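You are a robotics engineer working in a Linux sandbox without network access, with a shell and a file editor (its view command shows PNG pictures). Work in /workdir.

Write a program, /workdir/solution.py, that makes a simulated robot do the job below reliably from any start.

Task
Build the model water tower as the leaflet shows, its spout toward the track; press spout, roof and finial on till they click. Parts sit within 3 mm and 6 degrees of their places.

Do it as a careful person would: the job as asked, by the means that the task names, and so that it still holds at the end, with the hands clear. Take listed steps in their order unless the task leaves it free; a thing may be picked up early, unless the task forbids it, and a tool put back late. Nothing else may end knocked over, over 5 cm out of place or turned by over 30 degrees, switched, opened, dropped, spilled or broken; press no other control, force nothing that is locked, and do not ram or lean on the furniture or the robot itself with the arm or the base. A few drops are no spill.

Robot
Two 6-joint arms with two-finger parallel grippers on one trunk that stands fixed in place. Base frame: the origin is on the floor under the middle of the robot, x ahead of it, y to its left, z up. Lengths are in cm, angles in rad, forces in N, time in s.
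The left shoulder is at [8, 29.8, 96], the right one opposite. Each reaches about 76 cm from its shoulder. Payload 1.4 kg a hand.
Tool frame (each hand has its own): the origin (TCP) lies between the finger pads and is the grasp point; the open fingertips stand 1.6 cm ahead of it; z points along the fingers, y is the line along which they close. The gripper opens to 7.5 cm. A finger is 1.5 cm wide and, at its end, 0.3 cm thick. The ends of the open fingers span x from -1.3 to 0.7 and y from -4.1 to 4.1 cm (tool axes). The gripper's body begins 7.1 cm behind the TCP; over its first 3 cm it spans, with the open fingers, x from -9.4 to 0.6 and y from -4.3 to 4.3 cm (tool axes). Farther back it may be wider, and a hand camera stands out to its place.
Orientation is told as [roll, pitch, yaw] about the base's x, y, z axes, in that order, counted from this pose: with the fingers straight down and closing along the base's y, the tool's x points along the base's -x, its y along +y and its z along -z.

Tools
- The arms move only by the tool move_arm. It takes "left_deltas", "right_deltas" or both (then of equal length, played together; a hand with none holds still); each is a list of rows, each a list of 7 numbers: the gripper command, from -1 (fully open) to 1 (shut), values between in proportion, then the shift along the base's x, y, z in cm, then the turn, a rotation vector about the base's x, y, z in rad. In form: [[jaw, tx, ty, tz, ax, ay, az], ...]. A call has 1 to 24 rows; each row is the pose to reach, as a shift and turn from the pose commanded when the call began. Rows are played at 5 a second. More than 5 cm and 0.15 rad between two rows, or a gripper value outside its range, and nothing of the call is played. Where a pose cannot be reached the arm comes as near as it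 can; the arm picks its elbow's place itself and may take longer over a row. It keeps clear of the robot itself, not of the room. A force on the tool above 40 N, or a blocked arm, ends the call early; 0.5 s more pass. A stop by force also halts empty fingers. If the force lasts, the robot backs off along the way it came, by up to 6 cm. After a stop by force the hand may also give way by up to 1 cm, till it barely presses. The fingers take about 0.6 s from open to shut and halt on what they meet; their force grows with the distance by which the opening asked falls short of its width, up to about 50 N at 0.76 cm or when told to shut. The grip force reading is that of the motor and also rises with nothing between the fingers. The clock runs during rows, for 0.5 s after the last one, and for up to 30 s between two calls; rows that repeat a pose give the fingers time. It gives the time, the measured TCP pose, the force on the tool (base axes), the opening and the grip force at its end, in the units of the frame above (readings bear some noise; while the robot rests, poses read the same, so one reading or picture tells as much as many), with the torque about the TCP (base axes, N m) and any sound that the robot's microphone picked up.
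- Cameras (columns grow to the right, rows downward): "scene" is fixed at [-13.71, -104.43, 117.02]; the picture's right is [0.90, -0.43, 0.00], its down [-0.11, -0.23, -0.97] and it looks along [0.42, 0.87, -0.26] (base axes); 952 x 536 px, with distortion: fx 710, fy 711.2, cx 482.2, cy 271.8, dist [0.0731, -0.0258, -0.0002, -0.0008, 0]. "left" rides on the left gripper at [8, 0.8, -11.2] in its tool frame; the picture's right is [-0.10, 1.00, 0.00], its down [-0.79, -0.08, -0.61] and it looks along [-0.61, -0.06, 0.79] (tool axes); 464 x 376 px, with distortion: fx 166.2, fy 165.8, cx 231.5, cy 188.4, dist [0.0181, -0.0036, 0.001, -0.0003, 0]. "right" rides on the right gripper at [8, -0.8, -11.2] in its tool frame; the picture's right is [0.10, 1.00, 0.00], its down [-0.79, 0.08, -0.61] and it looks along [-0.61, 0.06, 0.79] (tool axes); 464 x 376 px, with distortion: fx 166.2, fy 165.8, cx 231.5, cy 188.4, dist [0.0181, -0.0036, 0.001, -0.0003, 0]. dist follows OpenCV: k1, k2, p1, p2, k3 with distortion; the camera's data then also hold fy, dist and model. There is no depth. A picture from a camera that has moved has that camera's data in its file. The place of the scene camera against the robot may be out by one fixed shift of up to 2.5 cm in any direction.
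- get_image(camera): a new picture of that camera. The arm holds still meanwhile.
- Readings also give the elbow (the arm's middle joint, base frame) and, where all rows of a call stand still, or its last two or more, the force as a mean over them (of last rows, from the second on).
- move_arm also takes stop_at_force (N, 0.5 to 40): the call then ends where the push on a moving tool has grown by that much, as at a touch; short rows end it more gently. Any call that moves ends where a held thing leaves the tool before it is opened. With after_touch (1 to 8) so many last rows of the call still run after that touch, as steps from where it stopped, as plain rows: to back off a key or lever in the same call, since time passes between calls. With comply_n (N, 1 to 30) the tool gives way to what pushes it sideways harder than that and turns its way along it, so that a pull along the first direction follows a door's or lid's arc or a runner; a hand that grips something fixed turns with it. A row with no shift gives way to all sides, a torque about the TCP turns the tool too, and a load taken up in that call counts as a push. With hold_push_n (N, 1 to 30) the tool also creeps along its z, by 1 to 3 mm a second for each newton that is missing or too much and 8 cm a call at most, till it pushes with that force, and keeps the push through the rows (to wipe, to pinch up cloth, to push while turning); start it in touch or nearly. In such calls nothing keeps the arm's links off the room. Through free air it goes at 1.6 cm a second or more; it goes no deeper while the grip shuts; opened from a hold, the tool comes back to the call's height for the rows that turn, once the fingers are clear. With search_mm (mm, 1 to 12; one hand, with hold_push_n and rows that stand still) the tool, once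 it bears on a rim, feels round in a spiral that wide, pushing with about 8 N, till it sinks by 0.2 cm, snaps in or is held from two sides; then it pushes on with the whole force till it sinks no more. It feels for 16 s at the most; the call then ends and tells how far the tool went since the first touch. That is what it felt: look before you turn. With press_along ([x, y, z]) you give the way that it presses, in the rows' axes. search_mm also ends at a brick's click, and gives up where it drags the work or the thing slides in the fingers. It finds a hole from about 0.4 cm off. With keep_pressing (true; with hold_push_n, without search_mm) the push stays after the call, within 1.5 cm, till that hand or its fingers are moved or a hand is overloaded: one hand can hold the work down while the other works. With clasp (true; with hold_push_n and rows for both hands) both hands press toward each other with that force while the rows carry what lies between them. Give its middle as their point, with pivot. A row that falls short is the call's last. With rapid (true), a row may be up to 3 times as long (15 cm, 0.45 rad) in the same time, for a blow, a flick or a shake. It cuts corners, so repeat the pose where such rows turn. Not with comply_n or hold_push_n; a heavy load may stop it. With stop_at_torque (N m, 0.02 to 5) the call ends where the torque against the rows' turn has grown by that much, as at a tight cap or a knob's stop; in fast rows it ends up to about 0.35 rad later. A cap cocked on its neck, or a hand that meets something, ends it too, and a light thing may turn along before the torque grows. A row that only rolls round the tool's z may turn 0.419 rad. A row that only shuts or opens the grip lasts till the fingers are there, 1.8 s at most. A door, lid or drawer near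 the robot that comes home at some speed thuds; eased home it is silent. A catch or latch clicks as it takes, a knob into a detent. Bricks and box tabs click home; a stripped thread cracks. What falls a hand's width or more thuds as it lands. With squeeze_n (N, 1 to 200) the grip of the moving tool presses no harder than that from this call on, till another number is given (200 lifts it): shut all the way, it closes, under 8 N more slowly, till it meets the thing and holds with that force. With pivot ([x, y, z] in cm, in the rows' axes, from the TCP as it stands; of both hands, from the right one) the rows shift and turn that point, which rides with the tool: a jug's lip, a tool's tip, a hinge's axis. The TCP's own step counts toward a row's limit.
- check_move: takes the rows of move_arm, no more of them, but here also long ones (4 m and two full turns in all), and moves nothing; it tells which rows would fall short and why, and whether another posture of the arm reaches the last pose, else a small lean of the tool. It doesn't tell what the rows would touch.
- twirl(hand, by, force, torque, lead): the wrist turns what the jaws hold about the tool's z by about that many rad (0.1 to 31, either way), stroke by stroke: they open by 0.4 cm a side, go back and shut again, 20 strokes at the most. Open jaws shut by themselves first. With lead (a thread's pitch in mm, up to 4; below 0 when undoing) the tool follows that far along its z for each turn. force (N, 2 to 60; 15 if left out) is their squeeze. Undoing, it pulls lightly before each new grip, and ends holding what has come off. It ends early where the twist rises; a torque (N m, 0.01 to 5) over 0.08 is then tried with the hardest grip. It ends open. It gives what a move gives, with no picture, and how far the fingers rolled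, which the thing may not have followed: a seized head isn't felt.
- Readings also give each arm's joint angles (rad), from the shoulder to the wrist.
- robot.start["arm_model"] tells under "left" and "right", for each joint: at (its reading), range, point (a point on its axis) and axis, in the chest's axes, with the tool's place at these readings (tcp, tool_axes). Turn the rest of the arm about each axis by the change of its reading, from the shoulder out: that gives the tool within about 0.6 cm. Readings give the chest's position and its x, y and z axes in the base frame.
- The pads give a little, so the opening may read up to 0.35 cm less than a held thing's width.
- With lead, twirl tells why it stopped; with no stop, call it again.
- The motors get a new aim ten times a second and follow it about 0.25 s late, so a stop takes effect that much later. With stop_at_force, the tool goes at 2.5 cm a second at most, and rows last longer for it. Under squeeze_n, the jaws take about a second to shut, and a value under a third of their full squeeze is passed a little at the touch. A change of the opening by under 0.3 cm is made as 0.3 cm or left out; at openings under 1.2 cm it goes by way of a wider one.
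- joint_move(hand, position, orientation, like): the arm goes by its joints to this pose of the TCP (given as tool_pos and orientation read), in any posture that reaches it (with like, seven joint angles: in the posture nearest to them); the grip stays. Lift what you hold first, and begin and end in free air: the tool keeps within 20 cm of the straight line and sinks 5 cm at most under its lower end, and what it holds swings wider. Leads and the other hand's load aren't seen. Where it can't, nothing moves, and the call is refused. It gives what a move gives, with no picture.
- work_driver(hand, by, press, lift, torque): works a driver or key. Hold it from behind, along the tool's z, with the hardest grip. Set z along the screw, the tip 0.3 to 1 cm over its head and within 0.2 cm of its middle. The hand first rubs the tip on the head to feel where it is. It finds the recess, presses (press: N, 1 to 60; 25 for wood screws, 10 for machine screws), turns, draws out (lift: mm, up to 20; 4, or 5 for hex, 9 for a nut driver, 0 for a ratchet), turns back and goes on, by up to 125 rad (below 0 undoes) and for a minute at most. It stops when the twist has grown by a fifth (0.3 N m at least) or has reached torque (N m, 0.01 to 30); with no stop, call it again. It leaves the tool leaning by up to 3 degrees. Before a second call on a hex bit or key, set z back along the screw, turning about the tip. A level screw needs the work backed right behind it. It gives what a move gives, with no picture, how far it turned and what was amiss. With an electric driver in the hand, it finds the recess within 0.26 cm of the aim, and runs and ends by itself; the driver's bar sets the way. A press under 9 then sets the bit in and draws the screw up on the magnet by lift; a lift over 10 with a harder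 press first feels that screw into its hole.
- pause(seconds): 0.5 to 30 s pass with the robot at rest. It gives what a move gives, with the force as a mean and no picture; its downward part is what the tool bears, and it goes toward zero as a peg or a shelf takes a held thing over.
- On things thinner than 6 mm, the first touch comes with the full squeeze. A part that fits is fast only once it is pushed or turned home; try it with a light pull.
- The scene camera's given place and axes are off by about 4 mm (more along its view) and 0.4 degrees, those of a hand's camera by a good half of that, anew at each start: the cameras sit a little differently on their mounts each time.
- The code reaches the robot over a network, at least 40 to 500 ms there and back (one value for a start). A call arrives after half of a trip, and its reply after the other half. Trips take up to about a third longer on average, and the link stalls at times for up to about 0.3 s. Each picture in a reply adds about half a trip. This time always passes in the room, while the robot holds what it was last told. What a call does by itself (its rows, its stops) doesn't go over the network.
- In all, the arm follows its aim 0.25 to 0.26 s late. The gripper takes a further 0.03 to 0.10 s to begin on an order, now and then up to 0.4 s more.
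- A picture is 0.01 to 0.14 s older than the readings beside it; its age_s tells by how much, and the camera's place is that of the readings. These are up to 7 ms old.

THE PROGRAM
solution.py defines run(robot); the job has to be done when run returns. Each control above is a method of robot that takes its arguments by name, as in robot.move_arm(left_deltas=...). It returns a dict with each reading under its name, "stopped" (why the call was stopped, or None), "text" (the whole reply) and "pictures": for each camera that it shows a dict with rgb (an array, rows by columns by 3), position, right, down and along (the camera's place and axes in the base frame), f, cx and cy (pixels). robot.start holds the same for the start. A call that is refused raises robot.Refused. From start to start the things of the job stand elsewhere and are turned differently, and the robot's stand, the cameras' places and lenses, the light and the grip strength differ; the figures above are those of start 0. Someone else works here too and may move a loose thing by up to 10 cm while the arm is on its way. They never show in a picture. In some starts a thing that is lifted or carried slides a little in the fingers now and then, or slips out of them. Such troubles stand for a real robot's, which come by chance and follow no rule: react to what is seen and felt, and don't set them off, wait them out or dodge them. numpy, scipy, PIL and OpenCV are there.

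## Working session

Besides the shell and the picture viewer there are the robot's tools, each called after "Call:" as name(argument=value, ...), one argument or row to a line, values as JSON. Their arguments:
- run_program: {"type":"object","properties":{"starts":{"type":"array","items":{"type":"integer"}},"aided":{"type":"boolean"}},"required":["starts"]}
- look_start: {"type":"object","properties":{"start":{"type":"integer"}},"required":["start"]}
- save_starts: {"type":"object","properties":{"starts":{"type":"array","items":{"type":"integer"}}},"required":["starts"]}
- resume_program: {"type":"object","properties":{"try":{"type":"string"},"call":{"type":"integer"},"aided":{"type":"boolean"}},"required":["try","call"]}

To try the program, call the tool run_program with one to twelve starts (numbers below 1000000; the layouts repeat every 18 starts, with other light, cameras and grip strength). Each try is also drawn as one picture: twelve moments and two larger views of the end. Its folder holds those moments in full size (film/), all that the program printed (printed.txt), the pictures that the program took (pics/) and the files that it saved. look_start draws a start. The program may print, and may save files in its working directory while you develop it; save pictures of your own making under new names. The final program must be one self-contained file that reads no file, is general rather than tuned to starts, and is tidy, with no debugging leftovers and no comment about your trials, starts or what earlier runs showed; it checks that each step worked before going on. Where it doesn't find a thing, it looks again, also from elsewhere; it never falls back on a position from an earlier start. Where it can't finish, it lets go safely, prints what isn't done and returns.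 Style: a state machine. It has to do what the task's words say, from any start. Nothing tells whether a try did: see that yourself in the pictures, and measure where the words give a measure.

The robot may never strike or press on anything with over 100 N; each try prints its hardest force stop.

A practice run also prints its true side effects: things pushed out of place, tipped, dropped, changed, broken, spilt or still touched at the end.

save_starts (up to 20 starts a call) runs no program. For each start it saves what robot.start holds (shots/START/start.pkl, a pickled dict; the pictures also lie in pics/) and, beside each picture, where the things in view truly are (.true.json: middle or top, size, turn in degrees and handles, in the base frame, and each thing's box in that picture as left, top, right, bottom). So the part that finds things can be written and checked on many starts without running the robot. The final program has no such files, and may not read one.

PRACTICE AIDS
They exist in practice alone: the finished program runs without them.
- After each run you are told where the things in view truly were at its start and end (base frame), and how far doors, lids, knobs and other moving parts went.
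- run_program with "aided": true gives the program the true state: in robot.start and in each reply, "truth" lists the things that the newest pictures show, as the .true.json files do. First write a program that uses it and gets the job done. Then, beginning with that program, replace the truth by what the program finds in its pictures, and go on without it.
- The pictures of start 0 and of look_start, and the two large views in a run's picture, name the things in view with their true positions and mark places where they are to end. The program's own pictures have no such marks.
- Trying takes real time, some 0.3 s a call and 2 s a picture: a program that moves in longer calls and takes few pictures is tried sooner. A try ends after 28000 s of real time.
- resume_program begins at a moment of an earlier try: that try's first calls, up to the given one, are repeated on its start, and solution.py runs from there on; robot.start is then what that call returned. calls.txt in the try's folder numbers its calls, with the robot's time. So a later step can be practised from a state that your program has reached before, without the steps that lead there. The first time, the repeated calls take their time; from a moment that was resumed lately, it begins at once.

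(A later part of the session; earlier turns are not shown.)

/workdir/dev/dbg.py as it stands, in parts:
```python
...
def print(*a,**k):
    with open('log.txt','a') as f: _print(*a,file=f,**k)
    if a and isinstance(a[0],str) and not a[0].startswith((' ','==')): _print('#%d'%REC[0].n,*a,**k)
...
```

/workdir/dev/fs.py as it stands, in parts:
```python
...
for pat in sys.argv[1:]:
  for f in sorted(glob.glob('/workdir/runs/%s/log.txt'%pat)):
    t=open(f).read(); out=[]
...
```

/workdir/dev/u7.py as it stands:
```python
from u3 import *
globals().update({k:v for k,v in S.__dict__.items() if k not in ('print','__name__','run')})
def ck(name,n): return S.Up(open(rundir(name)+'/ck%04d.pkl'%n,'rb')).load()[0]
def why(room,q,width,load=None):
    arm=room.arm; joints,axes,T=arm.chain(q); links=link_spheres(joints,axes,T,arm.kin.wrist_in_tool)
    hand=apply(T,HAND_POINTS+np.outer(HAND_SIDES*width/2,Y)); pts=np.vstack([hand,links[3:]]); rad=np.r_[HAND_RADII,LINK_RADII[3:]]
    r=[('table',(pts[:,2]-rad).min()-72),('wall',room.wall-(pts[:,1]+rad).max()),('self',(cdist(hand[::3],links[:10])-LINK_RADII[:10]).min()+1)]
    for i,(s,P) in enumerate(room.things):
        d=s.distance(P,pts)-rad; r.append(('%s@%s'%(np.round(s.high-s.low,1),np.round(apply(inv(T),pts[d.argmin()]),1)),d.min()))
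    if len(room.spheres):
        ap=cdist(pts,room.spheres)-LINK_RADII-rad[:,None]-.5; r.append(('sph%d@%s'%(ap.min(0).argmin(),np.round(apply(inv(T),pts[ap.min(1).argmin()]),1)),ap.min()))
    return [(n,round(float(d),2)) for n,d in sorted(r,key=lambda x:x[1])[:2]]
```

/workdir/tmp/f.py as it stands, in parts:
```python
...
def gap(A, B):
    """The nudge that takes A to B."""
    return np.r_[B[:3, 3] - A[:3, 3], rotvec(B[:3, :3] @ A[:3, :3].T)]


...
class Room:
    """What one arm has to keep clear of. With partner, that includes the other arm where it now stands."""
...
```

Call:
run_program(
  starts=[55,59,60,62,64,69],
  aided=true,
)

```text
start 55: the program ran to its end; ended at 1029 s after 739 calls; force stops 0; side effects: none; picture: runs/023_start55/film.png
truly, at the start (base frame, cm): water tower footing middle [48.0, 6.1, 73.0], turned 76.0 degrees; frost casing middle [41.8, -21.4, 76.1], turned -133.0 degrees; trestle bent middle [42.1, -13.9, 76.6], turned -88.0 degrees; trestle bent middle [52.1, -13.6, 76.6], turned -88.0 degrees; tank platform middle [40.9, 41.6, 73.6], turned -91.0 degrees; water tank middle [61.7, 34.2, 75.1], turned 103.0 degrees; tower ladder middle [52.3, -23.6, 79.2], turned -88.0 degrees; water spout middle [60.3, 41.3, 72.8], turned 142.0 degrees; tank roof middle [52.2, 23.0, 74.3], turned 123.0 degrees; roof finial middle [44.1, 18.6, 72.6], turned -138.0 degrees; tank parts rack middle [52.5, 31.0, 72.8], turned -90.0 degrees; trestle parts rack middle [47.2, -18.3, 72.8], turned -88.0 degrees
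truly, at the end (base frame, cm): water tower footing middle [48.0, 6.1, 73.0], turned 76.0 degrees; frost casing middle [46.2, 6.6, 76.7], turned -13.0 degrees; trestle bent middle [44.2, 7.0, 77.0], turned -104.0 degrees; trestle bent middle [48.3, 6.0, 77.0], turned -104.0 degrees; tank platform middle [47.0, 6.3, 81.0], turned 76.0 degrees; water tank middle [46.2, 6.5, 83.5], turned 71.0 degrees; tower ladder middle [42.6, 7.5, 79.6], turned -103.0 degrees; water spout middle [51.5, 5.1, 82.6], turned 72.0 degrees; tank roof middle [46.2, 6.5, 87.2], turned 110.0 degrees; roof finial middle [46.2, 6.5, 89.4], turned 47.0 degrees; trestle parts rack middle [47.2, -18.3, 72.8], turned -88.0 degrees; tank parts rack middle [52.5, 31.0, 72.8], turned -90.0 degrees
#316 take: the plan for the left hand is out of date
#333 take: the spout is not where it was
#367 take: the spout is not where it was
#401 take: the spout is not where it was
#739 the water tower is built

start 59: the program ran to its end; ended at 223 s after 92 calls; force stops 0; side effects: none; picture: runs/023_start59/film.png
truly, at the start (base frame, cm): water tower footing middle [53.0, 9.9, 73.0], turned -173.0 degrees; frost casing middle [56.2, -20.8, 73.0], turned 100.0 degrees; trestle bent middle [35.7, -13.9, 76.6], turned -89.0 degrees; trestle bent middle [45.7, -13.7, 76.6], turned -89.0 degrees; tank platform middle [32.4, 37.6, 74.4], turned 132.0 degrees; water tank middle [48.6, 37.2, 75.1], turned 179.0 degrees; tower ladder middle [45.9, -23.7, 79.2], turned -89.0 degrees; water spout middle [34.5, 28.5, 73.2], turned -61.0 degrees; tank roof middle [31.1, 20.4, 74.2], turned 10.0 degrees; roof finial middle [38.1, 20.4, 72.6], turned -73.0 degrees; tank parts rack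 middle [39.9, 30.9, 72.8], turned -89.0 degrees; trestle parts rack middle [40.8, -18.3, 72.8], turned -89.0 degrees
truly, at the end (base frame, cm): water tower footing middle [53.0, 9.9, 73.0], turned -173.0 degrees; frost casing middle [56.2, -20.8, 73.0], turned 100.0 degrees; trestle bent middle [35.7, -13.9, 76.6], turned -89.0 degrees; trestle bent middle [45.7, -13.7, 76.6], turned -89.0 degrees; tank platform middle [32.4, 37.6, 74.4], turned 132.0 degrees; water tank middle [48.6, 37.2, 75.1], turned 179.0 degrees; tower ladder middle [45.9, -23.7, 79.2], turned -89.0 degrees; water spout middle [34.5, 28.5, 73.2], turned -61.0 degrees; tank roof middle [31.1, 20.4, 74.2], turned 10.0 degrees; roof finial middle [38.1, 20.4, 72.6], turned -73.0 degrees; tank parts rack middle [39.9, 30.9, 72.8], turned -89.0 degrees; trestle parts rack middle [40.8, -18.3, 72.8], turned -89.0 degrees
#26 plan: there is no way to move the frost casing
#34 plan: there is no way to move the frost casing
#42 plan: there is no way to move the frost casing
#50 plan: there is no way to move the frost casing
#58 plan: there is no way to move the frost casing
#66 plan: there is no way to move the frost casing
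#74 plan: there is no way to move the frost casing
#82 plan: there is no way to move the frost casing
#90 plan: there is no way to move the frost casing
#92 not done: frost casing, bent, bent, platform, spout, tank, roof, finial, ladder

start 60: the program ran to its end; ended at 1479 s after 890 calls; force stops 0; side effects: none; picture: runs/023_start60/film.png
truly, at the start (base frame, cm): water tower footing middle [47.3, 8.7, 73.0], turned -10.0 degrees; frost casing middle [40.0, -19.6, 76.1], turned 75.0 degrees; trestle bent middle [43.5, -13.3, 76.6], turned -92.0 degrees; trestle bent middle [53.5, -13.6, 76.6], turned -92.0 degrees; tank platform middle [31.0, 40.2, 73.4], turned 146.0 degrees; water tank middle [51.9, 41.5, 75.0], turned 57.0 degrees; tower ladder middle [53.2, -23.6, 79.2], turned -92.0 degrees; water spout middle [36.0, 24.0, 73.2], turned 106.0 degrees; tank roof middle [54.4, 26.1, 74.2], turned 161.0 degrees; roof finial middle [45.8, 37.4, 73.2], turned 114.0 degrees; tank parts rack middle [42.5, 31.0, 72.8], turned -90.0 degrees; water tower leaflet middle [74.6, 16.3, 85.3], turned -97.0 degrees; trestle parts rack middle [48.4, -17.9, 72.8], turned -92.0 degrees
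truly, at the end (base frame, cm): water tower footing middle [47.3, 8.7, 73.0], turned -10.0 degrees; frost casing middle [47.7, 10.5, 76.7], turned 169.0 degrees; trestle bent middle [48.1, 12.5, 77.0], turned 170.0 degrees; trestle bent middle [47.3, 8.3, 77.0], turned -10.0 degrees; tank platform middle [47.6, 9.6, 81.0], turned -10.0 degrees; water tank middle [47.7, 10.3, 83.5], turned -103.0 degrees; tower ladder middle [53.2, -23.6, 79.2], turned -92.0 degrees; water spout middle [46.8, 5.0, 82.6], turned -10.0 degrees; tank roof middle [47.7, 10.3, 87.2], turned 104.0 degrees; roof finial middle [47.7, 10.3, 89.4], turned -167.0 degrees; tank parts rack middle [42.5, 31.0, 72.8], turned -90.0 degrees; trestle parts rack middle [48.4, -17.9, 72.8], turned -92.0 degrees
#604 regrip: the left arm fell short
#610 regrip: the left arm fell short
#639 choose: the ladder is not where it was
#663 inspect: the frost casing is not where it was
#682 choose: the frost casing is not where it was
#704 inspect: the frost casing is not where it was
#730 inspect: the frost casing is not where it was
#751 inspect: the frost casing is not where it was
#774 inspect: the frost casing has moved
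#781 inspect: the frost casing is not where it was
#784 survey: the left arm fell short
#784 choose: the frost casing is not where it was
#806 inspect: the frost casing has moved
#813 inspect: the frost casing is not where it was
#830 choose: the frost casing is not where it was
#848 choose: the frost casing is not where it was
#866 choose: the frost casing is not where it was
#888 inspect: the frost casing is not where it was
#890 not done: frost casing, ladder

start 62: the program ran to its end; ended at 838 s after 559 calls; force stops 0; side effects: tower finial is still touched; picture: runs/023_start62/film.png
truly, at the start (base frame, cm): water tower footing middle [45.0, 1.9, 73.0], turned -68.0 degrees; frost casing middle [54.4, -29.7, 73.0], turned 139.0 degrees; trestle bent middle [32.5, -18.5, 76.6], turned -90.0 degrees; trestle bent middle [42.5, -18.5, 76.6], turned -90.0 degrees; tank platform middle [37.3, 27.1, 74.1], turned -116.0 degrees; water tank middle [46.5, 36.9, 74.9], turned 19.0 degrees; tower ladder middle [42.5, -28.5, 79.2], turned -90.0 degrees; water spout middle [25.4, 34.8, 72.6], turned -96.0 degrees; tank roof middle [29.2, 15.1, 74.1], turned -68.0 degrees; roof finial middle [47.9, 16.8, 73.2], turned 105.0 degrees; trestle parts rack middle [37.5, -23.0, 72.8], turned -90.0 degrees; tank parts rack middle [41.0, 25.4, 72.8], turned -88.0 degrees; water tower leaflet middle [71.3, 6.7, 85.3], turned -86.0 degrees
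truly, at the end (base frame, cm): water tower footing middle [45.0, 1.9, 73.0], turned -68.0 degrees; frost casing middle [46.7, 2.6, 76.7], turned -159.0 degrees; trestle bent middle [48.7, 3.3, 77.0], turned -68.0 degrees; trestle bent middle [44.8, 1.7, 77.0], turned -68.0 degrees; tank platform middle [46.1, 2.2, 81.0], turned -68.0 degrees; water tank middle [46.7, 2.4, 83.5], turned -37.0 degrees; tower ladder middle [42.5, -28.5, 79.2], turned -90.0 degrees; water spout middle [41.7, 0.6, 82.6], turned -72.0 degrees; tank roof middle [46.7, 2.4, 87.2], turned -19.0 degrees; roof finial middle [28.8, 31.4, 99.1], turned 65.0 degrees; trestle parts rack middle [37.5, -23.0, 72.8], turned -90.0 degrees; tank parts rack middle [41.0, 25.5, 72.8], turned -88.0 degrees
#243 take: the spout is not where it was
#508 fit: the right arm fell short
#514 examine: the left arm fell short
#517 examine: the left arm fell short
#520 examine: the left arm fell short
#523 examine: the left arm fell short
#526 examine: the left arm fell short
#529 examine: the left arm fell short
#532 examine: the left arm fell short
#535 examine: the left arm fell short
#538 examine: the left arm fell short
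#541 examine: the left arm fell short
#544 examine: the left arm fell short
#547 examine: the left arm fell short
#550 examine: the left arm fell short
#553 examine: the left arm fell short
#556 examine: the left arm fell short
#559 not done: finial, ladder

start 64: the program ran to its end; ended at 1445 s after 958 calls; force stops 0; side effects: none; picture: runs/023_start64/film.png
truly, at the start (base frame, cm): water tower footing middle [51.0, -0.2, 73.0], turned -34.0 degrees; frost casing middle [36.9, -25.5, 76.1], turned 174.0 degrees; trestle bent middle [40.6, -18.3, 76.6], turned -91.0 degrees; trestle bent middle [50.6, -18.4, 76.6], turned -91.0 degrees; tank platform middle [36.4, 30.9, 73.8], turned -130.0 degrees; water tank middle [57.0, 30.1, 75.1], turned -107.0 degrees; tower ladder middle [50.5, -28.4, 79.2], turned -91.0 degrees; water spout middle [55.8, 23.7, 73.2], turned -121.0 degrees; tank roof middle [44.0, 15.8, 74.2], turned -99.0 degrees; roof finial middle [35.4, 15.4, 72.6], turned -149.0 degrees; trestle parts rack middle [45.6, -22.8, 72.8], turned -91.0 degrees; tank parts rack middle [48.7, 26.3, 72.8], turned -88.0 degrees
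truly, at the end (base frame, cm): water tower footing middle [51.0, -0.2, 73.0], turned -34.0 degrees; frost casing middle [52.0, 1.3, 76.7], turned -124.0 degrees; trestle bent middle [53.2, 3.1, 77.0], turned -34.0 degrees; trestle bent middle [50.9, -0.4, 77.0], turned -34.0 degrees; tank platform middle [51.7, 0.7, 81.0], turned -34.0 degrees; water tank middle [52.1, 1.3, 83.5], turned -126.0 degrees; tower ladder middle [54.1, 4.4, 79.6], turned 146.0 degrees; water spout middle [49.1, -3.2, 82.6], turned -35.0 degrees; tank roof middle [52.1, 1.3, 87.2], turned -59.0 degrees; roof finial middle [52.1, 1.3, 89.4], turned -86.0 degrees; trestle parts rack middle [45.6, -22.8, 72.8], turned -91.0 degrees; tank parts rack middle [48.7, 26.3, 72.8], turned -88.0 degrees
#216 fit: the plan for the left hand is out of date
#234 fit: the bent is not where it was
#618 take: the finial is not where it was
#636 choose: the frost casing is not where it was
#654 choose: the frost casing is not where it was
#672 choose: the frost casing is not where it was
#690 choose: the frost casing is not where it was
#708 choose: the frost casing is not where it was
#726 choose: the frost casing is not where it was
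#787 fit: the plan for the left hand is out of date
#958 the water tower is built

start 69: the program ran to its end; ended at 4375 s after 1743 calls; force stops 0; side effects: none; picture: runs/023_start69/film.png
truly, at the start (base frame, cm): water tower footing middle [59.8, -2.1, 73.0], turned -10.0 degrees; frost casing middle [56.0, -32.3, 76.1], turned 47.0 degrees; trestle bent middle [42.5, -23.5, 76.6], turned -90.0 degrees; trestle bent middle [52.5, -23.5, 76.6], turned -90.0 degrees; tank platform middle [55.1, 22.6, 73.4], turned 17.0 degrees; water tank middle [59.3, 31.6, 74.5], turned -14.0 degrees; tower ladder middle [52.5, -33.5, 79.2], turned -90.0 degrees; water spout middle [44.9, 15.8, 73.2], turned 1.0 degrees; tank roof middle [37.4, 10.6, 74.2], turned -101.0 degrees; roof finial middle [45.5, 10.0, 72.6], turned -18.0 degrees; trestle parts rack middle [47.5, -28.0, 72.8], turned -90.0 degrees; tank parts rack middle [45.4, 22.7, 72.8], turned -81.0 degrees
truly, at the end (base frame, cm): water tower footing middle [59.9, -2.1, 73.0], turned -10.0 degrees; frost casing middle [60.2, -0.3, 76.7], turned 80.0 degrees; trestle bent middle [60.6, 1.8, 77.0], turned -10.0 degrees; trestle bent middle [59.8, -2.4, 77.0], turned -10.0 degrees; tank platform middle [60.0, -1.0, 81.0], turned -10.0 degrees; water tank middle [60.1, -0.3, 83.5], turned -84.0 degrees; tower ladder middle [39.2, 0.1, 72.9], turned 0.0 degrees; water spout middle [59.3, -5.6, 82.6], turned -10.0 degrees; tank roof middle [60.1, -0.3, 87.2], turned -65.0 degrees; roof finial middle [60.1, -0.3, 89.5], turned 164.0 degrees; trestle parts rack middle [47.5, -28.0, 72.8], turned -90.0 degrees; tank parts rack middle [45.4, 22.7, 72.8], turned -81.0 degrees
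#287 take: the plan for the right hand is out of date
#304 take: the plan for the right hand is out of date
#324 take: the plan for the left hand is out of date
#1319 take: the plan for the right hand is out of date
#1366 take: the plan for the right hand is out of date
#1718 examine: no hand can get a close look at the ladder
#1720 examine: no hand can get a close look at the ladder
#1722 examine: no hand can get a close look at the ladder
#1724 examine: no hand can get a close look at the ladder
#1726 examine: no hand can get a close look at the ladder
#1728 examine: no hand can get a close look at the ladder
#1730 examine: no hand can get a close look at the ladder
#1732 examine: no hand can get a close look at the ladder
#1743 not done: ladder
```

```bash
cd /workdir; sed -n 1,75p runs/023_start59/log.txt | cut -c1-200 | grep -v "review\|believed"| head -60
```

```text
== 0 SURVEY   cpu 1
      found 111 platform [32.847 37.798 74.339] [-0.004 -0.001  1.   ] 0.69/100 0.57/95 0.47/71
      found 91 platform [32.768 37.64  73.567] [-0.    -0.004 -1.   ] 0.66/76 0.49/74 0.45/57
      found 144 tank [49.114 37.114 74.845] [0.03  0.023 0.999] 0.68/86 0.65/36 0.78/60
      found 114 tank [49.084 37.143 74.774] [ 0.012  0.005 -1.   ] 0.76/59 0.76/21 0.80/41
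      found 72 roof [31.183 20.725 72.841] [-0.008  0.211 -0.977] 0.61/64 0.45/67 0.41/51
      found 65 roof [31.188 20.44  74.105] [-0.009 -0.212  0.977] 0.51/63 0.54/59 0.43/48
      found 57 spout [34.657 28.54  73.114] [-0.69  -0.724 -0.01 ] 0.65/36 0.75/56 0.66/33
      found 22 spout [33.747 29.615 74.635] [-0.675 -0.733  0.088] 0.46/30 0.47/35 0.61/20
      found 81 frost casing [ 56.107 -21.143  72.944] [-0.986 -0.168 -0.019] 0.57/62 0.56/36 0.72/42
      found 76 frost casing [ 56.764 -20.926  72.85 ] [0.983 0.18  0.022] 0.57/62 0.48/43 0.72/42
      found 14 finial [38.296 20.312 72.715] [0.951 0.287 0.112] 0.54/17 0.49/15 0.49/13
      found 10 finial [37.708 20.121 73.287] [-0.26  -0.018  0.966] 0.57/12 0.37/10! 0.72/8
== 20 CHOOSE   cpu 66
== 20 INSPECT frost casing  cpu 66
   #23 look r tre[0.56/96]
   #26 look r tre[0.51/173] foo[0.74/89]
      found 219 frost casing [ 55.968 -21.087  72.99 ] [0.987 0.158 0.003] 0.77/92 0.62/90
      found 216 frost casing [ 55.994 -21.069  72.992] [-0.987 -0.158 -0.003] 0.76/92 0.63/91
      rest frost casing [-0.    -0.    -0.006 -0.002  0.008 -0.   ] 0.23764807093444182
      siding [0.038 0.009] [ 84. 108.]
      siding [0.043 0.022] [78. 93.]
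      siding [0.039 0.012] [66. 78.]
      upright -1.7769914 [-0.987 -0.162 -0.007]
== 26 PLAN frost casing  cpu 68
      truth [ 56.2 -20.8  73. ] (100.0, 90) est [ 56.063 -21.108  73.001] -81 90
plan: there is no way to move the frost casing
== 26 RECOVER frost casing  cpu 69
== 26 CHOOSE frost casing  cpu 69
      truth [ 56.2 -20.8  73. ] (100.0, 90) est [ 56.063 -21.108  73.001] -81 90
== 26 INSPECT frost casing  cpu 69
   #30 look r tre[0.62/70]
   #34 look r tre[0.48/176] foo[0.75/92]
      found 216 frost casing [ 56.046 -21.144  73.004] [0.987 0.16  0.015] 0.81/75 0.74/91
      found 211 frost casing [ 56.054 -21.111  73.005] [0.987 0.161 0.008] 0.59/91 0.74/91
      rest frost casing [ 0.     0.    -0.005 -0.003  0.007  0.   ] 0.2538215273143848
      siding [0.009 0.034] [136.  73.]
      siding [0.02  0.034] [90. 75.]
      siding [0.013 0.029] [74. 62.]
      upright 1.4325906 [0.987 0.161 0.007]
== 34 PLAN frost casing  cpu 71
      truth [ 56.2 -20.8  73. ] (100.0, 90) est [ 56.053 -21.112  73.003] -81 90
plan: there is no way to move the frost casing
== 34 RECOVER frost casing  cpu 71
== 34 CHOOSE frost casing  cpu 71
      truth [ 56.2 -20.8  73. ] (100.0, 90) est [ 56.053 -21.112  73.003] -81 90
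== 34 INSPECT frost casing  cpu 71
   #38 look r tre[0.64/70]
   #42 look r tre[0.54/173] foo[0.73/89]
      found 209 frost casing [ 56.048 -21.107  73.003] [0.987 0.16  0.008] 0.74/91 0.59/91
      found 209 frost casing [ 56.019 -21.149  73.016] [-0.988 -0.154 -0.013] 0.62/91 0.73/91
      rest frost casing [ 0.     0.    -0.003 -0.005  0.007  0.   ] 0.321477425805093
      siding [0.006 0.033] [134.  72.]
      siding [0.016 0.036] [90. 75.]
      siding [0.01  0.039] [74. 62.]
      upright 1.697224 [0.987 0.16  0.008]
== 42 PLAN frost casing  cpu 73
      truth [ 56.2 -20.8  73. ] (100.0, 90) est [ 56.047 -21.107  73.002] -81 90
plan: there is no way to move the frost casing
== 42 RECOVER frost casing  cpu 74
```

```bash
cd /workdir; sed -n '/== 4[89][0-9] /,/== 520/p' runs/023_start62/log.txt | cut -c1-230 | head -70; grep -n "fell short" -B7 runs/023_start60/log.txt | cut -c1-230 | head -60
```

```text
== 481 CHECK roof  cpu 153
   #482 look l foo[0.64/150] tre[0.61/36] atform[0.72/33] roof[0.78/69]
   #483 look r foo[0.78/159] tre[0.80/9] atform[0.53/74 s15] tank[0.82/57] roof[0.73/63]
         roof err [ 0.05  0.12 -0.15] y49 t0
  check [ 0.114  0.046  0.015  0.    -0.009  0.   ] lean -0.10
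== 483 CHOOSE roof  cpu 153
      truth [46.7  2.4 87.2] (-19.0, 0) est [46.299  1.932 87.041] 52 0
== 483 INSPECT finial  cpu 153
   #486 look l tan[0.84/142] foo[0.92/30]
   #490 look l tan[0.89/51] foo[0.70/161]
      believed (29, 'finial', array([47.51 , 16.33 , 73.365]), array([-0.966, -0.259,  0.009]), '0.51/31 0.76/31')
      found 32 finial [47.36  16.407 73.407] [-0.969 -0.241  0.052] 0.58/30 0.75/31
      found 29 finial [47.51  16.33  73.365] [-0.966 -0.259  0.009] 0.51/31 0.76/31
      rest finial [-0.    -0.    -0.155  0.008 -0.007 -0.   ] 3.862921493429624
== 490 PLAN finial  cpu 154
      truth [47.9 16.8 73.2] (105.0, 90) est [47.525 16.329 73.248] -75 90
   plan [('left', array([47.5, 16. , 74.3]), array([ 0.31,  0.38, -0.87]), 1.3, 3.0), ('left', array([45.4,  1.3, 89.6]), array([ 0.73,  0.54, -0.41]), 1.3, 3.0)] 3.1665037971502676
== 490 TAKE finial  cpu 155
   #493 look l tan[0.80/111] foo[0.51/129] finial[0.75/23]
         finial err [0.03 0.05 0.04] y173 t90
   #495 look l tan[0.75/108] foo[0.48/124] finial[0.64/24]
         finial err [0.02 0.05 0.04] y173 t90
   #497 look l tan[0.77/89] foo[0.49/112] finial[0.65/26]
         finial err [0.02 0.04 0.04] y173 t90
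  grasp error [-0.042  0.015 -0.031 -0.001  0.001  0.003]
  shut 1.16 1.3 [ 0.9 -2.4  2.5]
   #501 look l tan[0.80/101] foo[0.53/108 s10] finial[0.56/14]
         finial err [0.07 0.04 0.  ] y172 t89
== 501 PLAN finial  cpu 155
   plan [('left', array([47.5, 15.9, 76.5]), array([ 0.31,  0.38, -0.87]), 1.16, None), ('left', array([45.4,  1.3, 89.6]), array([ 0.73,  0.54, -0.42]), 1.16, 2.86)] 1.265497803135454
== 501 FIT finial  cpu 155
fit: the right arm fell short
== 508 RECOVER finial  cpu 156
== 508 CHOOSE finial  cpu 156
== 508 CHECK roof  cpu 156
   #509 look l foo[0.94/7] tan[0.81/143] roof[0.79/12]
         roof err [-0.03  0.07 -0.15] y49 t0
  check [ 0.094  0.019  0.019 -0.001 -0.007  0.   ] lean -0.18
   #512 look r foo[0.72/111] tre[0.74/91 s10] atform[0.57/61] tank[0.75/49] roof[0.77/58 s12]
         ('platform', 1, 7.8, 63, 0.51, 0.57, 0.27, 'TAKEN') roof err [ 0.05 -0.07 -0.27] y49 t0
  check [ 0.09   0.03   0.014  0.006 -0.022  0.   ] lean -0.01
== 512 CHOOSE roof  cpu 156
      truth [46.7  2.4 87.2] (-19.0, 0) est [46.289  1.76  86.929] 52 1
== 512 EXAMINE finial  cpu 156
examine: the left arm fell short
== 514 RECOVER finial  cpu 156
== 514 CHOOSE finial  cpu 156
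== 514 CHECK roof  cpu 156
   #515 look l tre[0.88/82] roof[0.70/8]
   #516 look r foo[0.73/155] tre[0.71/91] atform[0.56/68 s13] tank[0.73/49] roof[0.83/80]
         ('tank', 1, 6.0, 47, 0.67, 0.73, 0.11, 'TAKEN') roof err [-0.02  0.04 -0.16] y49 t0
  check [ 0.081  0.028  0.006  0.003 -0.011  0.   ] lean 0.02
== 516 CHOOSE roof  cpu 157
      truth [46.7  2.4 87.2] (-19.0, 0) est [46.216  1.869 87.037] 52 1
== 516 EXAMINE finial  cpu 157
examine: the left arm fell short
== 517 RECOVER finial  cpu 157
== 517 CHOOSE finial  cpu 157
== 517 CHECK roof  cpu 157
   #518 look l foo[!0.91/5] tre[0.87/79] roof[0.72/6]
   #519 look r foo[0.74/155] tre[0.71/91] atform[0.56/69] tank[0.76/61] roof[0.83/80]
         roof err [-0.01  0.03 -0.13] y49 t0
  check [ 0.065  0.032  0.011  0.003 -0.007  0.   ] lean 0.02
== 519 CHOOSE roof  cpu 157
      truth [46.7  2.4 87.2] (-19.0, 0) est [46.223  1.852 87.065] 52 0
== 519 EXAMINE finial  cpu 157
examine: the left arm fell short
== 520 RECOVER finial  cpu 157
705-   #601 look r foo[0.48/151] atform[0.46/66] roof[0.41/47] finial[0.58/20]
706-         finial err [0.04 0.01 0.05] y-157 t0
707-  check [-0.011  0.021  0.052  0.002  0.005 -0.   ] lean 0.02
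708-== 601 CHOOSE finial  cpu 196
709-      truth [47.7 10.4 89.5] (-167.0, 0) est [47.365  9.947 89.54 ] 140 0
710-== 601 REGRIP finial  cpu 196
711-   plan [('left', array([47.1, 10.1, 90.3]), array([ 0.18, -0.09, -0.98]), np.float64(1.3), np.float64(3.0))]
712:regrip: the left arm fell short
--
725-   #608 look r foo[0.48/151] atform[0.41/65] roof[0.45/46] finial[0.60/20]
726-         ('trestle rack', 1, 2.9, 33, 0.6, 0.67, 0.39, 'TAKEN') finial err [ 0.05 -0.04  0.02] y-157 t0
727-  check [ 0.002  0.024  0.017 -0.002  0.006 -0.   ] lean -0.04
728-== 608 CHOOSE finial  cpu 198
729-      truth [47.7 10.4 89.5] (-167.0, 0) est [47.365  9.898 89.518] 140 0
730-== 608 REGRIP finial  cpu 198
731-   plan [('left', array([47.1,  9.9, 90.3]), array([ 0.2 ,  0.02, -0.98]), np.float64(1.3), np.float64(3.0))]
732:regrip: the left arm fell short
--
941-   #781 look l foo[0.66/176] tre[0.75/50]
942-      believed (-40, 'frost casing', array([50.102,  5.82 , 82.981]), array([-0.003,  0.025, -1.   ]), '0.23/40! 0.14/36!')
943-      NOT found -6 frost casing [50.858 10.554 83.789] [-0.002  0.275  0.961] 0.45/30 0.37/19!
944-      NOT found -9 frost casing [52.069 10.473 77.624] [-0.026 -0.113 -0.993] 0.22/26! 0.75/6
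945-inspect: the frost casing is not where it was
946-== 781 RECOVER frost casing  cpu 287
947-== 782 SURVEY frost casing  cpu 287
948:survey: the left arm fell short
```

```bash
cd /workdir/dev; export OMP_NUM_THREADS=1; ls ../runs/023_start62 | grep -v ck0; cat > tt.py <<'E'
from u7 import *
for name,ns in (('023_62',(501,508,512,514,517,520,556)),('023_60',(601,604,608,610,782,784))):
  for n in ns:
    try: w=ck(name,n)
    except Exception as e: print(n,e); continue
    for a in w.arms: print(n,a.name[0],'q',a.q.round(2),'p',a.read[:3,3].round(1),a.read[:3,2].round(2),'sent-read',gap(a.read,a.sent).round(2),'f',a.force,why(Room(w,a),a.q,a.width))
E
python tt.py
```

```text
calls.txt
film
film.png
log.txt
o
pics
printed.txt
solution.py
truth.pkl
501 l q [0.45 0.82 1.57 0.55 2.06 0.68] p [47.8 15.5 76.8] [ 0.37  0.34 -0.87] sent-read [ 0.1   0.07  0.19 -0.   -0.01  0.  ] f [ 0.1  0.7 -1.7] [('[5.9 5.9 3.5]@[ -4.4  -0.  -16.6]', 1.76), ('[19.  22.   1.6]@[ 0.6 -0.6  1.5]', 2.18)]
501 r q [ 0.24  0.51  2.19 -0.6   0.79  1.06] p [45.4 -5.5 89.3] [ 0.43  0.83 -0.36] sent-read [ 0.09  0.02  0.07 -0.   -0.   -0.  ] f [ 3.7  0.7 -1.9] [('[5.9 5.9 3.5]@[0.6 3.8 1.5]', 3.66), ('[5.6 5.6 5. ]@[ 0.6 -3.8  1.5]', 3.81)]
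508 l q [ 1.    0.9   1.31  0.99  2.68 -1.34] p [44.   1.8 91.7] [ 0.74  0.5  -0.44] sent-read [ 0.09 -0.05 -0.04  0.01  0.   -0.  ] f [-1.   0.4  0.2] [('[5.9 5.9 3.5]@[-1.5 -0.6  0.4]', 1.41), ('[1.2 4.2 3.1]@[-9.3 -0.9 -4.6]', 2.06)]
508 r q [0.01 0.51 1.49 1.37 0.92 0.96] p [ 39.  -16.7  96.9] [-0.19  0.6  -0.78] sent-read [0. 0. 0. 0. 0. 0.] f [-6.5  1.1  0.4] [('sph12@[ 0.6 -3.8  1.5]', 4.97), ('[19.3  8.8 21.5]@[0.6 3.8 1.5]', 5.41)]
512 l q [ 1.    0.9   1.31  0.99  2.68 -1.34] p [44.   1.9 91.7] [ 0.74  0.51 -0.44] sent-read [ 0.1  -0.17 -0.05  0.    0.   -0.  ] f [-1.   0.4  0.2] [('[5.9 5.9 3.5]@[-1.9  0.6 -0.1]', 1.42), ('[1.2 4.2 3.1]@[-9.3 -0.9 -4.6]', 2.08)]
512 r q [0.25 1.22 0.73 1.18 0.6  1.06] p [50.3 -2.3 87.8] [-0.2   0.8  -0.57] sent-read [ 0.03 -0.1  -0.06 -0.   -0.01  0.  ] f [-6.6 -0.3  0.7] [('[5.9 5.9 3.5]@[ 0.6 -3.8  1.5]', 1.92), ('[5.6 5.6 5. ]@[ 0.6 -3.8  1.5]', 2.03)]
514 l q [ 1.04  0.87  1.18  1.24  2.67 -1.25] p [42.4  0.7 96.1] [ 0.74  0.51 -0.45] sent-read [0. 0. 0. 0. 0. 0.] f [-0.5 -0.2 -1.6] [('[19.3 13.9 21.5]@[ 0.7  4.4 -4.7]', 1.94), ('sph5@[  2.    1.7 -19.9]', 3.1)]
514 r q [0.25 1.22 0.73 1.18 0.6  1.06] p [50.3 -2.3 87.8] [-0.2   0.8  -0.57] sent-read [ 0.03 -0.1  -0.06 -0.   -0.01  0.  ] f [-6.6 -0.3  0.7] [('[19.3  8.8 21.5]@[  9.9  -1.6 -10.6]', 1.81), ('[5.9 5.9 3.5]@[ 0.6 -3.8  1.5]', 1.92)]
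517 l q [ 1.04  0.87  1.18  1.24  2.67 -1.25] p [42.4  0.7 96.2] [ 0.74  0.51 -0.45] sent-read [0. 0. 0. 0. 0. 0.] f [-0.9 -1.2 -2.9] [('[19.3 13.9 21.5]@[ 0.7  4.4 -4.7]', 1.99), ('sph5@[  2.    1.7 -19.9]', 3.14)]
517 r q [0.25 1.22 0.73 1.18 0.6  1.06] p [50.3 -2.4 87.8] [-0.2   0.8  -0.57] sent-read [ 0.   -0.08 -0.07 -0.   -0.01  0.  ] f [-6.6 -0.3  0.7] [('[19.3  8.8 21.5]@[  9.9  -1.6 -10.6]', 1.86), ('[5.9 5.9 3.5]@[ 0.6 -3.8  1.5]', 2.05)]
520 l q [ 1.04  0.87  1.17  1.24  2.67 -1.24] p [42.5  0.7 96.2] [ 0.74  0.51 -0.45] sent-read [0. 0. 0. 0. 0. 0.] f [-0.9 -1.1 -1.7] [('[19.3 13.9 21.5]@[ 0.7  4.4 -4.7]', 1.96), ('sph5@[  2.    1.7 -19.9]', 3.08)]
520 r q [0.25 1.22 0.73 1.18 0.6  1.06] p [50.3 -2.4 87.8] [-0.2   0.8  -0.57] sent-read [ 0.   -0.08 -0.07 -0.   -0.01  0.  ] f [-6.6 -0.3  0.7] [('[19.3  8.8 21.5]@[  9.9  -1.6 -10.6]', 1.83), ('[5.9 5.9 3.5]@[ 0.6 -3.8  1.5]', 2.04)]
556 [Errno 2] No such file or directory: '/workdir/runs/023_start62/ck0556.pkl'
601 l q [ 0.91  0.67  1.75  0.61  2.67 -1.65] p [44.2  8.4 91.2] [ 0.73  0.51 -0.46] sent-read [ 0.04  0.05  0.11 -0.   -0.01 -0.  ] f [ 0.5  0.6 -0.2] [('[1.3 1.3 2.4]@[ 0.6 -1.4  1.5]', 2.01), ('[5.9 5.9 3.5]@[0.6 1.4 1.5]', 2.41)]
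601 r q [ 0.38  0.63  1.29  0.87  0.54 -1.89] p [48.5 -0.2 96.8] [-0.15  0.86 -0.48] sent-read [-0.01  0.37  0.17  0.01 -0.01  0.01] f [ 3.1 -0.1  1.7] [('[19.3  9.3 21.5]@[-0.6  3.7  1.5]', 3.25), ('sph11@[-9.3  6.9 -4.6]', 4.16)]
604 l q [ 0.61  0.61  1.57  1.04  2.31 -0.59] p [42.7 20.2 91.1] [ 0.34  0.58 -0.74] sent-read [0. 0. 0. 0. 0. 0.] f [1.1 0.3 0.8] [('[1.3 1.3 2.4]@[-9.3  1.7 -4.6]', 0.85), ('[5.9 5.9 3.5]@[-9.3  1.7 -4.6]', 2.03)]
604 r q [ 0.38  0.63  1.29  0.87  0.54 -1.89] p [48.5 -0.2 96.8] [-0.15  0.86 -0.48] sent-read [-0.01  0.37  0.17  0.01 -0.01  0.01] f [ 3.1 -0.1  1.7] [('sph11@[-9.3 -4.  -4.6]', 4.74), ('[19.3  9.3 21.5]@[-9.3  4.  -4.6]', 5.34)]
608 l q [ 0.61  0.6   1.57  1.04  2.31 -0.59] p [42.6 20.3 91.1] [ 0.34  0.58 -0.74] sent-read [ 0.06 -0.07  0.02 -0.   -0.    0.  ] f [1.1 0.3 0.8] [('[1.3 1.3 2.4]@[-9.3  1.7 -4.6]', 0.9), ('[5.9 5.9 3.5]@[-9.3  1.7 -4.6]', 2.02)]
608 r q [ 0.38  0.63  1.29  0.87  0.54 -1.89] p [48.5 -0.1 96.8] [-0.15  0.86 -0.48] sent-read [-0.01  0.36  0.18  0.01 -0.01  0.01] f [ 3.1 -0.1  1.7] [('sph11@[-9.3 -4.  -4.6]', 4.83), ('[19.3  9.3 21.5]@[-9.3  4.  -4.6]', 5.44)]
610 l q [ 0.59  0.55  1.29  1.34  2.25 -0.48] p [42.8 19.8 98.9] [ 0.32  0.54 -0.78] sent-read [0. 0. 0. 0. 0. 0.] f [ 2.2 -2.4  0.5] [('[19.3 13.9 21.5]@[ -4.4   0.  -16.6]', 4.83), ('self', 6.28)]
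610 r q [ 0.38  0.63  1.29  0.87  0.54 -1.89] p [48.5 -0.1 96.8] [-0.15  0.86 -0.48] sent-read [-0.01  0.36  0.18  0.01 -0.01  0.01] f [ 3.1 -0.1  1.7] [('sph12@[-9.4 -4.4 -4.7]', 5.79), ('[19.3  9.3 21.5]@[-7.6 -5.6 -3.9]', 5.8)]
782 l q [0.58 0.4  1.47 0.89 1.95 1.22] p [45.   7.1 95.6] [ 0.49  0.12 -0.86] sent-read [-0.01 -1.09 -0.32 -0.   -0.01  0.  ] f [ 1.4 -1.7 -0.3] [('[1.3 1.3 2.4]@[-0.6  3.7  1.5]', 4.21), ('[5.9 5.9 3.5]@[0.6 3.7 1.5]', 4.44)]
782 r q [-0.02 -0.03  1.77  1.34  1.59 -0.04] p [ 29.6 -30.8  99.9] [ 0.06 -0.02 -1.  ] sent-read [ 0.02  0.06  0.12  0.   -0.    0.  ] f [2.  1.1 1. ] [('self', 5.77), ('[38.5 84.  11.5]@[0.6 3.7 1.5]', 16.15)]
784 l q [-0.14  0.22  1.88  1.1   1.64  0.34] p [32.1 33.4 90.7] [-0.07  0.06 -1.  ] sent-read [0. 0. 0. 0. 0. 0.] f [ 2.7 -0.2  0.7] [('self', 7.28), ('[38.5 84.  11.5]@[0.6 3.7 1.5]', 11.41)]
784 r q [-0.02 -0.03  1.77  1.34  1.59 -0.04] p [ 29.6 -30.8  99.9] [ 0.06 -0.02 -1.  ] sent-read [ 0.02  0.06  0.12  0.   -0.    0.  ] f [2.  1.1 1. ] [('self', 5.77), ('[38.5 84.  11.5]@[0.6 3.7 1.5]', 16.15)]
```

```bash
cd /workdir; cat > dev/lg.py <<'E'
"""python dev/lg.py 023_60 FROM TO [brief] : log between two call numbers"""
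import sys,re,glob
d=glob.glob('/workdir/runs/%s'%sys.argv[1].replace('_','_start'))[0]; a,b=int(sys.argv[2]),int(sys.argv[3]); n=0; brief=sys.argv[4:]
for l in open(d+'/log.txt'):
    m=re.match(r'\s*(?:== |#)(\d+)',l)
    if m: n=int(m.group(1))
    l=re.sub(r'array\(|np\.float64\(|\)(?=[,\]])','',l.rstrip()); l=re.sub(r'(\.\d\d)\d{4,}',r'\1',l); l=re.sub(r'  cpu \d+','',l); l=re.sub(r'(?<=\S) {2,}',' ',l); l=re.sub(r'\[ ','[',l)
    if a<=n<=b and not (brief and re.search(r' look | err \[|hover|siding|believed|rest |grasp error|  over |review|  check|lowered|bear |shut ',l)) and not (brief==['bb'] and re.search('found|truth|CHOOSE|RECOVER|INSPECT|lean',l)): print(l[:215])
E
python dev/lg.py 023_60 0 20 b; python dev/lg.py 023_60 615 665
```

```text
== 0 SURVEY 
      NOT found -8 ladder [52.738 -24.207 79.226] [-0.002 0.003 1. ] 0.27/64! 0.33/128! 0.54/81 0.27/96!
      NOT found -10 ladder [20.793 -26.213 78.206] [0.034 -0.175 0.984] 0.25/31! 0.33/32! 0.12/15!
      found 179 platform [30.664 39.975 73.468] [-0.113 -0.003 0.994] 0.76/104 0.75/102 0.48/69
      found 178 platform [30.702 40.143 73.223] [-0.11 -0.009 0.994] 0.78/101 0.76/100 0.48/69
      found 125 tank [51.651 41.143 74.942] [0.008 0.184 0.983] 0.75/94 0.95/15 0.75/39
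      found 115 tank [51.989 41.447 74.552] [-0.006 -0.176 -0.984] 0.69/58 0.81/39 0.71/35
      found 73 roof [54.044 25.668 74.153] [0.209 0.004 0.978] 0.66/46 0.65/65 0.47/20
      found 33 roof [53.333 25.689 72.935] [-0.037 -0.124 -0.992] 0.49/54 0.40/79! 0.59/27
      found 50 spout [35.561 23.612 73.157] [0.814 0.577 -0.063] 0.65/45 0.78/35 0.67/31
      found 28 spout [35.753 23.662 72.947] [0.291 0.543 0.788] 0.45/41 0.54/33 0.60/29
      found 66 frost casing [39.434 -20.123 76.072] [-0.005 0.003 -1. ] 0.73/58 0.52/43 0.45/26
      found 64 frost casing [39.444 -20.123 76.073] [0.003 -0.003 1. ] 0.72/59 0.53/42 0.45/26
      found 32 finial [45.488 37.026 73.162] [-0.913 -0.408 -0.024] 0.84/25 0.69/12 0.72/21
      found 13 finial [45.949 37.15 73.712] [-0.381 -0.256 0.888] 0.59/15 0.65/9 0.48/15
== 20 SURVEY 
      NOT found 11 ladder [66.472 -4.075 78.692] [0.468 -0.067 0.881] 0.47/27 0.49/10 0.48/24
      NOT found 5 ladder [66.718 -4.17 78.332] [0.236 -0.151 0.96 ] 0.74/22 0.25/13! 0.39/28!
   #616 look l foo[0.74/163] finial[0.87/16]
         finial err [0.05 0.05 0.03] y-157 t0
   #618 look l foo[0.71/190] finial[0.69/24]
         finial err [0.04 0.03 0.03] y-157 t0
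   #620 look l foo[0.75/201] finial[0.67/27]
         finial err [0.03 0.03 0.03] y-157 t0
   #622 look l foo[0.75/204] finial[0.67/30]
         finial err [0.03 0.02 0.03] y-157 t0
  grasp error [0.078 -0. 0.156 0. -0. -0.003]
   #624 look l foo[0.74/201] finial[0.68/30]
         finial err [0.03 0.02 0.03] y-157 t0
  grasp error [0.005 0.042 0.044 0.001 -0.002 -0.003]
  shut 1.18 1.3 [0.2 -0.1 0. ]
== 626 PRESS finial
     bear left 4.0 [-3.3 1.9 2.3] [-0.02 0.13 -0.11 -0.004 -0.004 0.001]
     bear left 8.0 [-1.4 0.6 7.8] [-0.03 0.04 -0.21 -0.005 -0.003 0. ]
     bear left 12.0 [2.3 -0.9 13.8] [-0.02 0.15 -0.31 -0.004 -0.001 0.005]
   #630 TEXT heard: snap
     bear left 16.0 [-2. 0.4 14.7] [-0.04 0.1 -0.46 -0.001 -0. 0.003]
== 631 RELEASE finial
   #633 look r foo[0.44/150] tan[0.70/75] atform[0.41/66] roof[0.57/46]
   #634 look l foo[0.73/201] atform[0.50/75] roof[0.77/63]
         roof err [-0.01 0.1 -0.17] y114 t0
  lean -0.05
== 637 CHECK finial
   #638 look l foo[0.73/200] tre[0.78/151] atform[0.51/67] roof[0.79/63] finial[0.64/24]
   #639 look r foo[0.45/149] atform[0.44/67] roof[0.48/46] finial[!0.40/20]
         finial err [0.01 0.07 -0. ] y-157 t0
  check [-0.008 0.033 -0.117 0.012 0.008 0. ] lean -0.03
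== 639 CHOOSE finial
      truth [47.7 10.3 89.4] (-167.0, 0) est [47.315 9.913 89.401] 140 0
choose: the ladder is not where it was
== 639 RECOVER ladder
== 639 SURVEY ladder
      review footing 0.65/190 0.44/295 0.54/120 0.60/153
      review trestle rack 0.62/258 0.60/248 0.63/194 0.50/116
      review tank rack 0.83/112 0.73/160 0.86/20 0.62/182
      review leaflet 0.81/63 0.86/43 0.52/89 0.77/17
      review platform 0.58/68 0.39/78! 0.52/31 0.51/8
      review bent 0.54/20 0.32/43! 0.53/17 0.56/7
      review bent 0.54/21 0.53/23 0.63/16 0.63/7
      review tank 0.59/43 0.63/59 0.74/15 0.00/0!
      review roof 0.69/61 0.66/65 0.00/0! 0.00/0!
      review spout 0.43/45 0.62/39 0.00/0! 0.42/5!
      review frost casing 0.33/9! 0.31/6! 0.23/11! 0.00/0!
      believed (5, 'frost casing', [47.157, 10.006, 76.694], [-0.006, 0.004, 1. ], '0.23/11! 0.74/12 0.20/9! 0.00/0!')
      found 10 frost casing [20.032 38.003 73.639] [-0.015 -0.998 -0.069] 0.59/29 0.00/0!
      found 9 frost casing [19.99 37.053 73.205] [0.02 0.997 0.078] 0.53/30 0.00/0!
      review finial 0.69/18 0.61/20 0.00/0! 0.00/0!
      NOT found -13 ladder [21.882 16.62 78.122] [0.168 -0.006 0.986] 0.17/41! 0.44/71 0.20/82!
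      NOT found -14 ladder [21.776 -0.873 78.622] [0.181 -0.118 0.976] 0.26/34! 0.38/82! 0.24/39!
== 658 CHOOSE ladder
== 658 INSPECT frost casing
   #660 look l tan[0.54/99]
   #663 look l tan[0.73/103] foo[0.60/104]
      believed (-46, 'frost casing', [20.033, 37.995, 73.637], [-0.015, -0.998, -0.068], '0.02/79! 0.22/84!')
      NOT found 3 frost casing [19.156 44.126 73.193] [0.026 0.994 -0.107] 0.41/86 0.03/57!
      NOT found 2 frost casing [19.153 44.261 73.163] [-0.031 -0.992 0.119] 0.41/86 0.03/57!
inspect: the frost casing is not where it was
== 663 RECOVER frost casing
== 663 SURVEY frost casing
      review footing 0.59/151 0.73/125 0.57/204 0.57/149
      review trestle rack 0.69/150 0.55/242 0.52/164 0.68/222
      review tank rack 0.82/109 0.88/61 0.73/148 0.75/181
      review leaflet 0.66/68 0.88/71 0.74/45 0.68/82
      review platform 0.64/70 0.63/62 0.59/33 0.45/37
      review bent 0.51/18 0.50/24 0.31/38! 0.57/18
      review bent 0.47/19 0.51/71 0.60/11 0.65/8
      review tank 0.53/39 0.74/40 0.84/13 0.71/23
      review roof 0.75/62 0.83/16 0.00/0! 0.65/22
      review spout 0.58/44 0.40/22 0.00/0! 0.70/30
      review finial 0.74/19 0.00/0! 0.00/0! 0.42/3!
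      NOT found -1 ladder [52.652 -23.907 80.016] [0.056 -0.025 0.998] 0.20/38! 0.41/85 0.14/22!
      NOT found -15 ladder [21.168 11.699 78.334] [0.033 -0.079 0.996] 0.35/52! 0.32/89! 0.22/10!
      NOT found 1 frost casing [47.24 9.965 76.625] [0.002 -0.004 1. ] 0.77/11 0.25/15! 0.16/9! 0.36/6!
      NOT found 1 frost casing [52.712 -24.247 77.096] [0.033 0.02 0.999] 0.43/34 0.38/32! 0.39/17!
```

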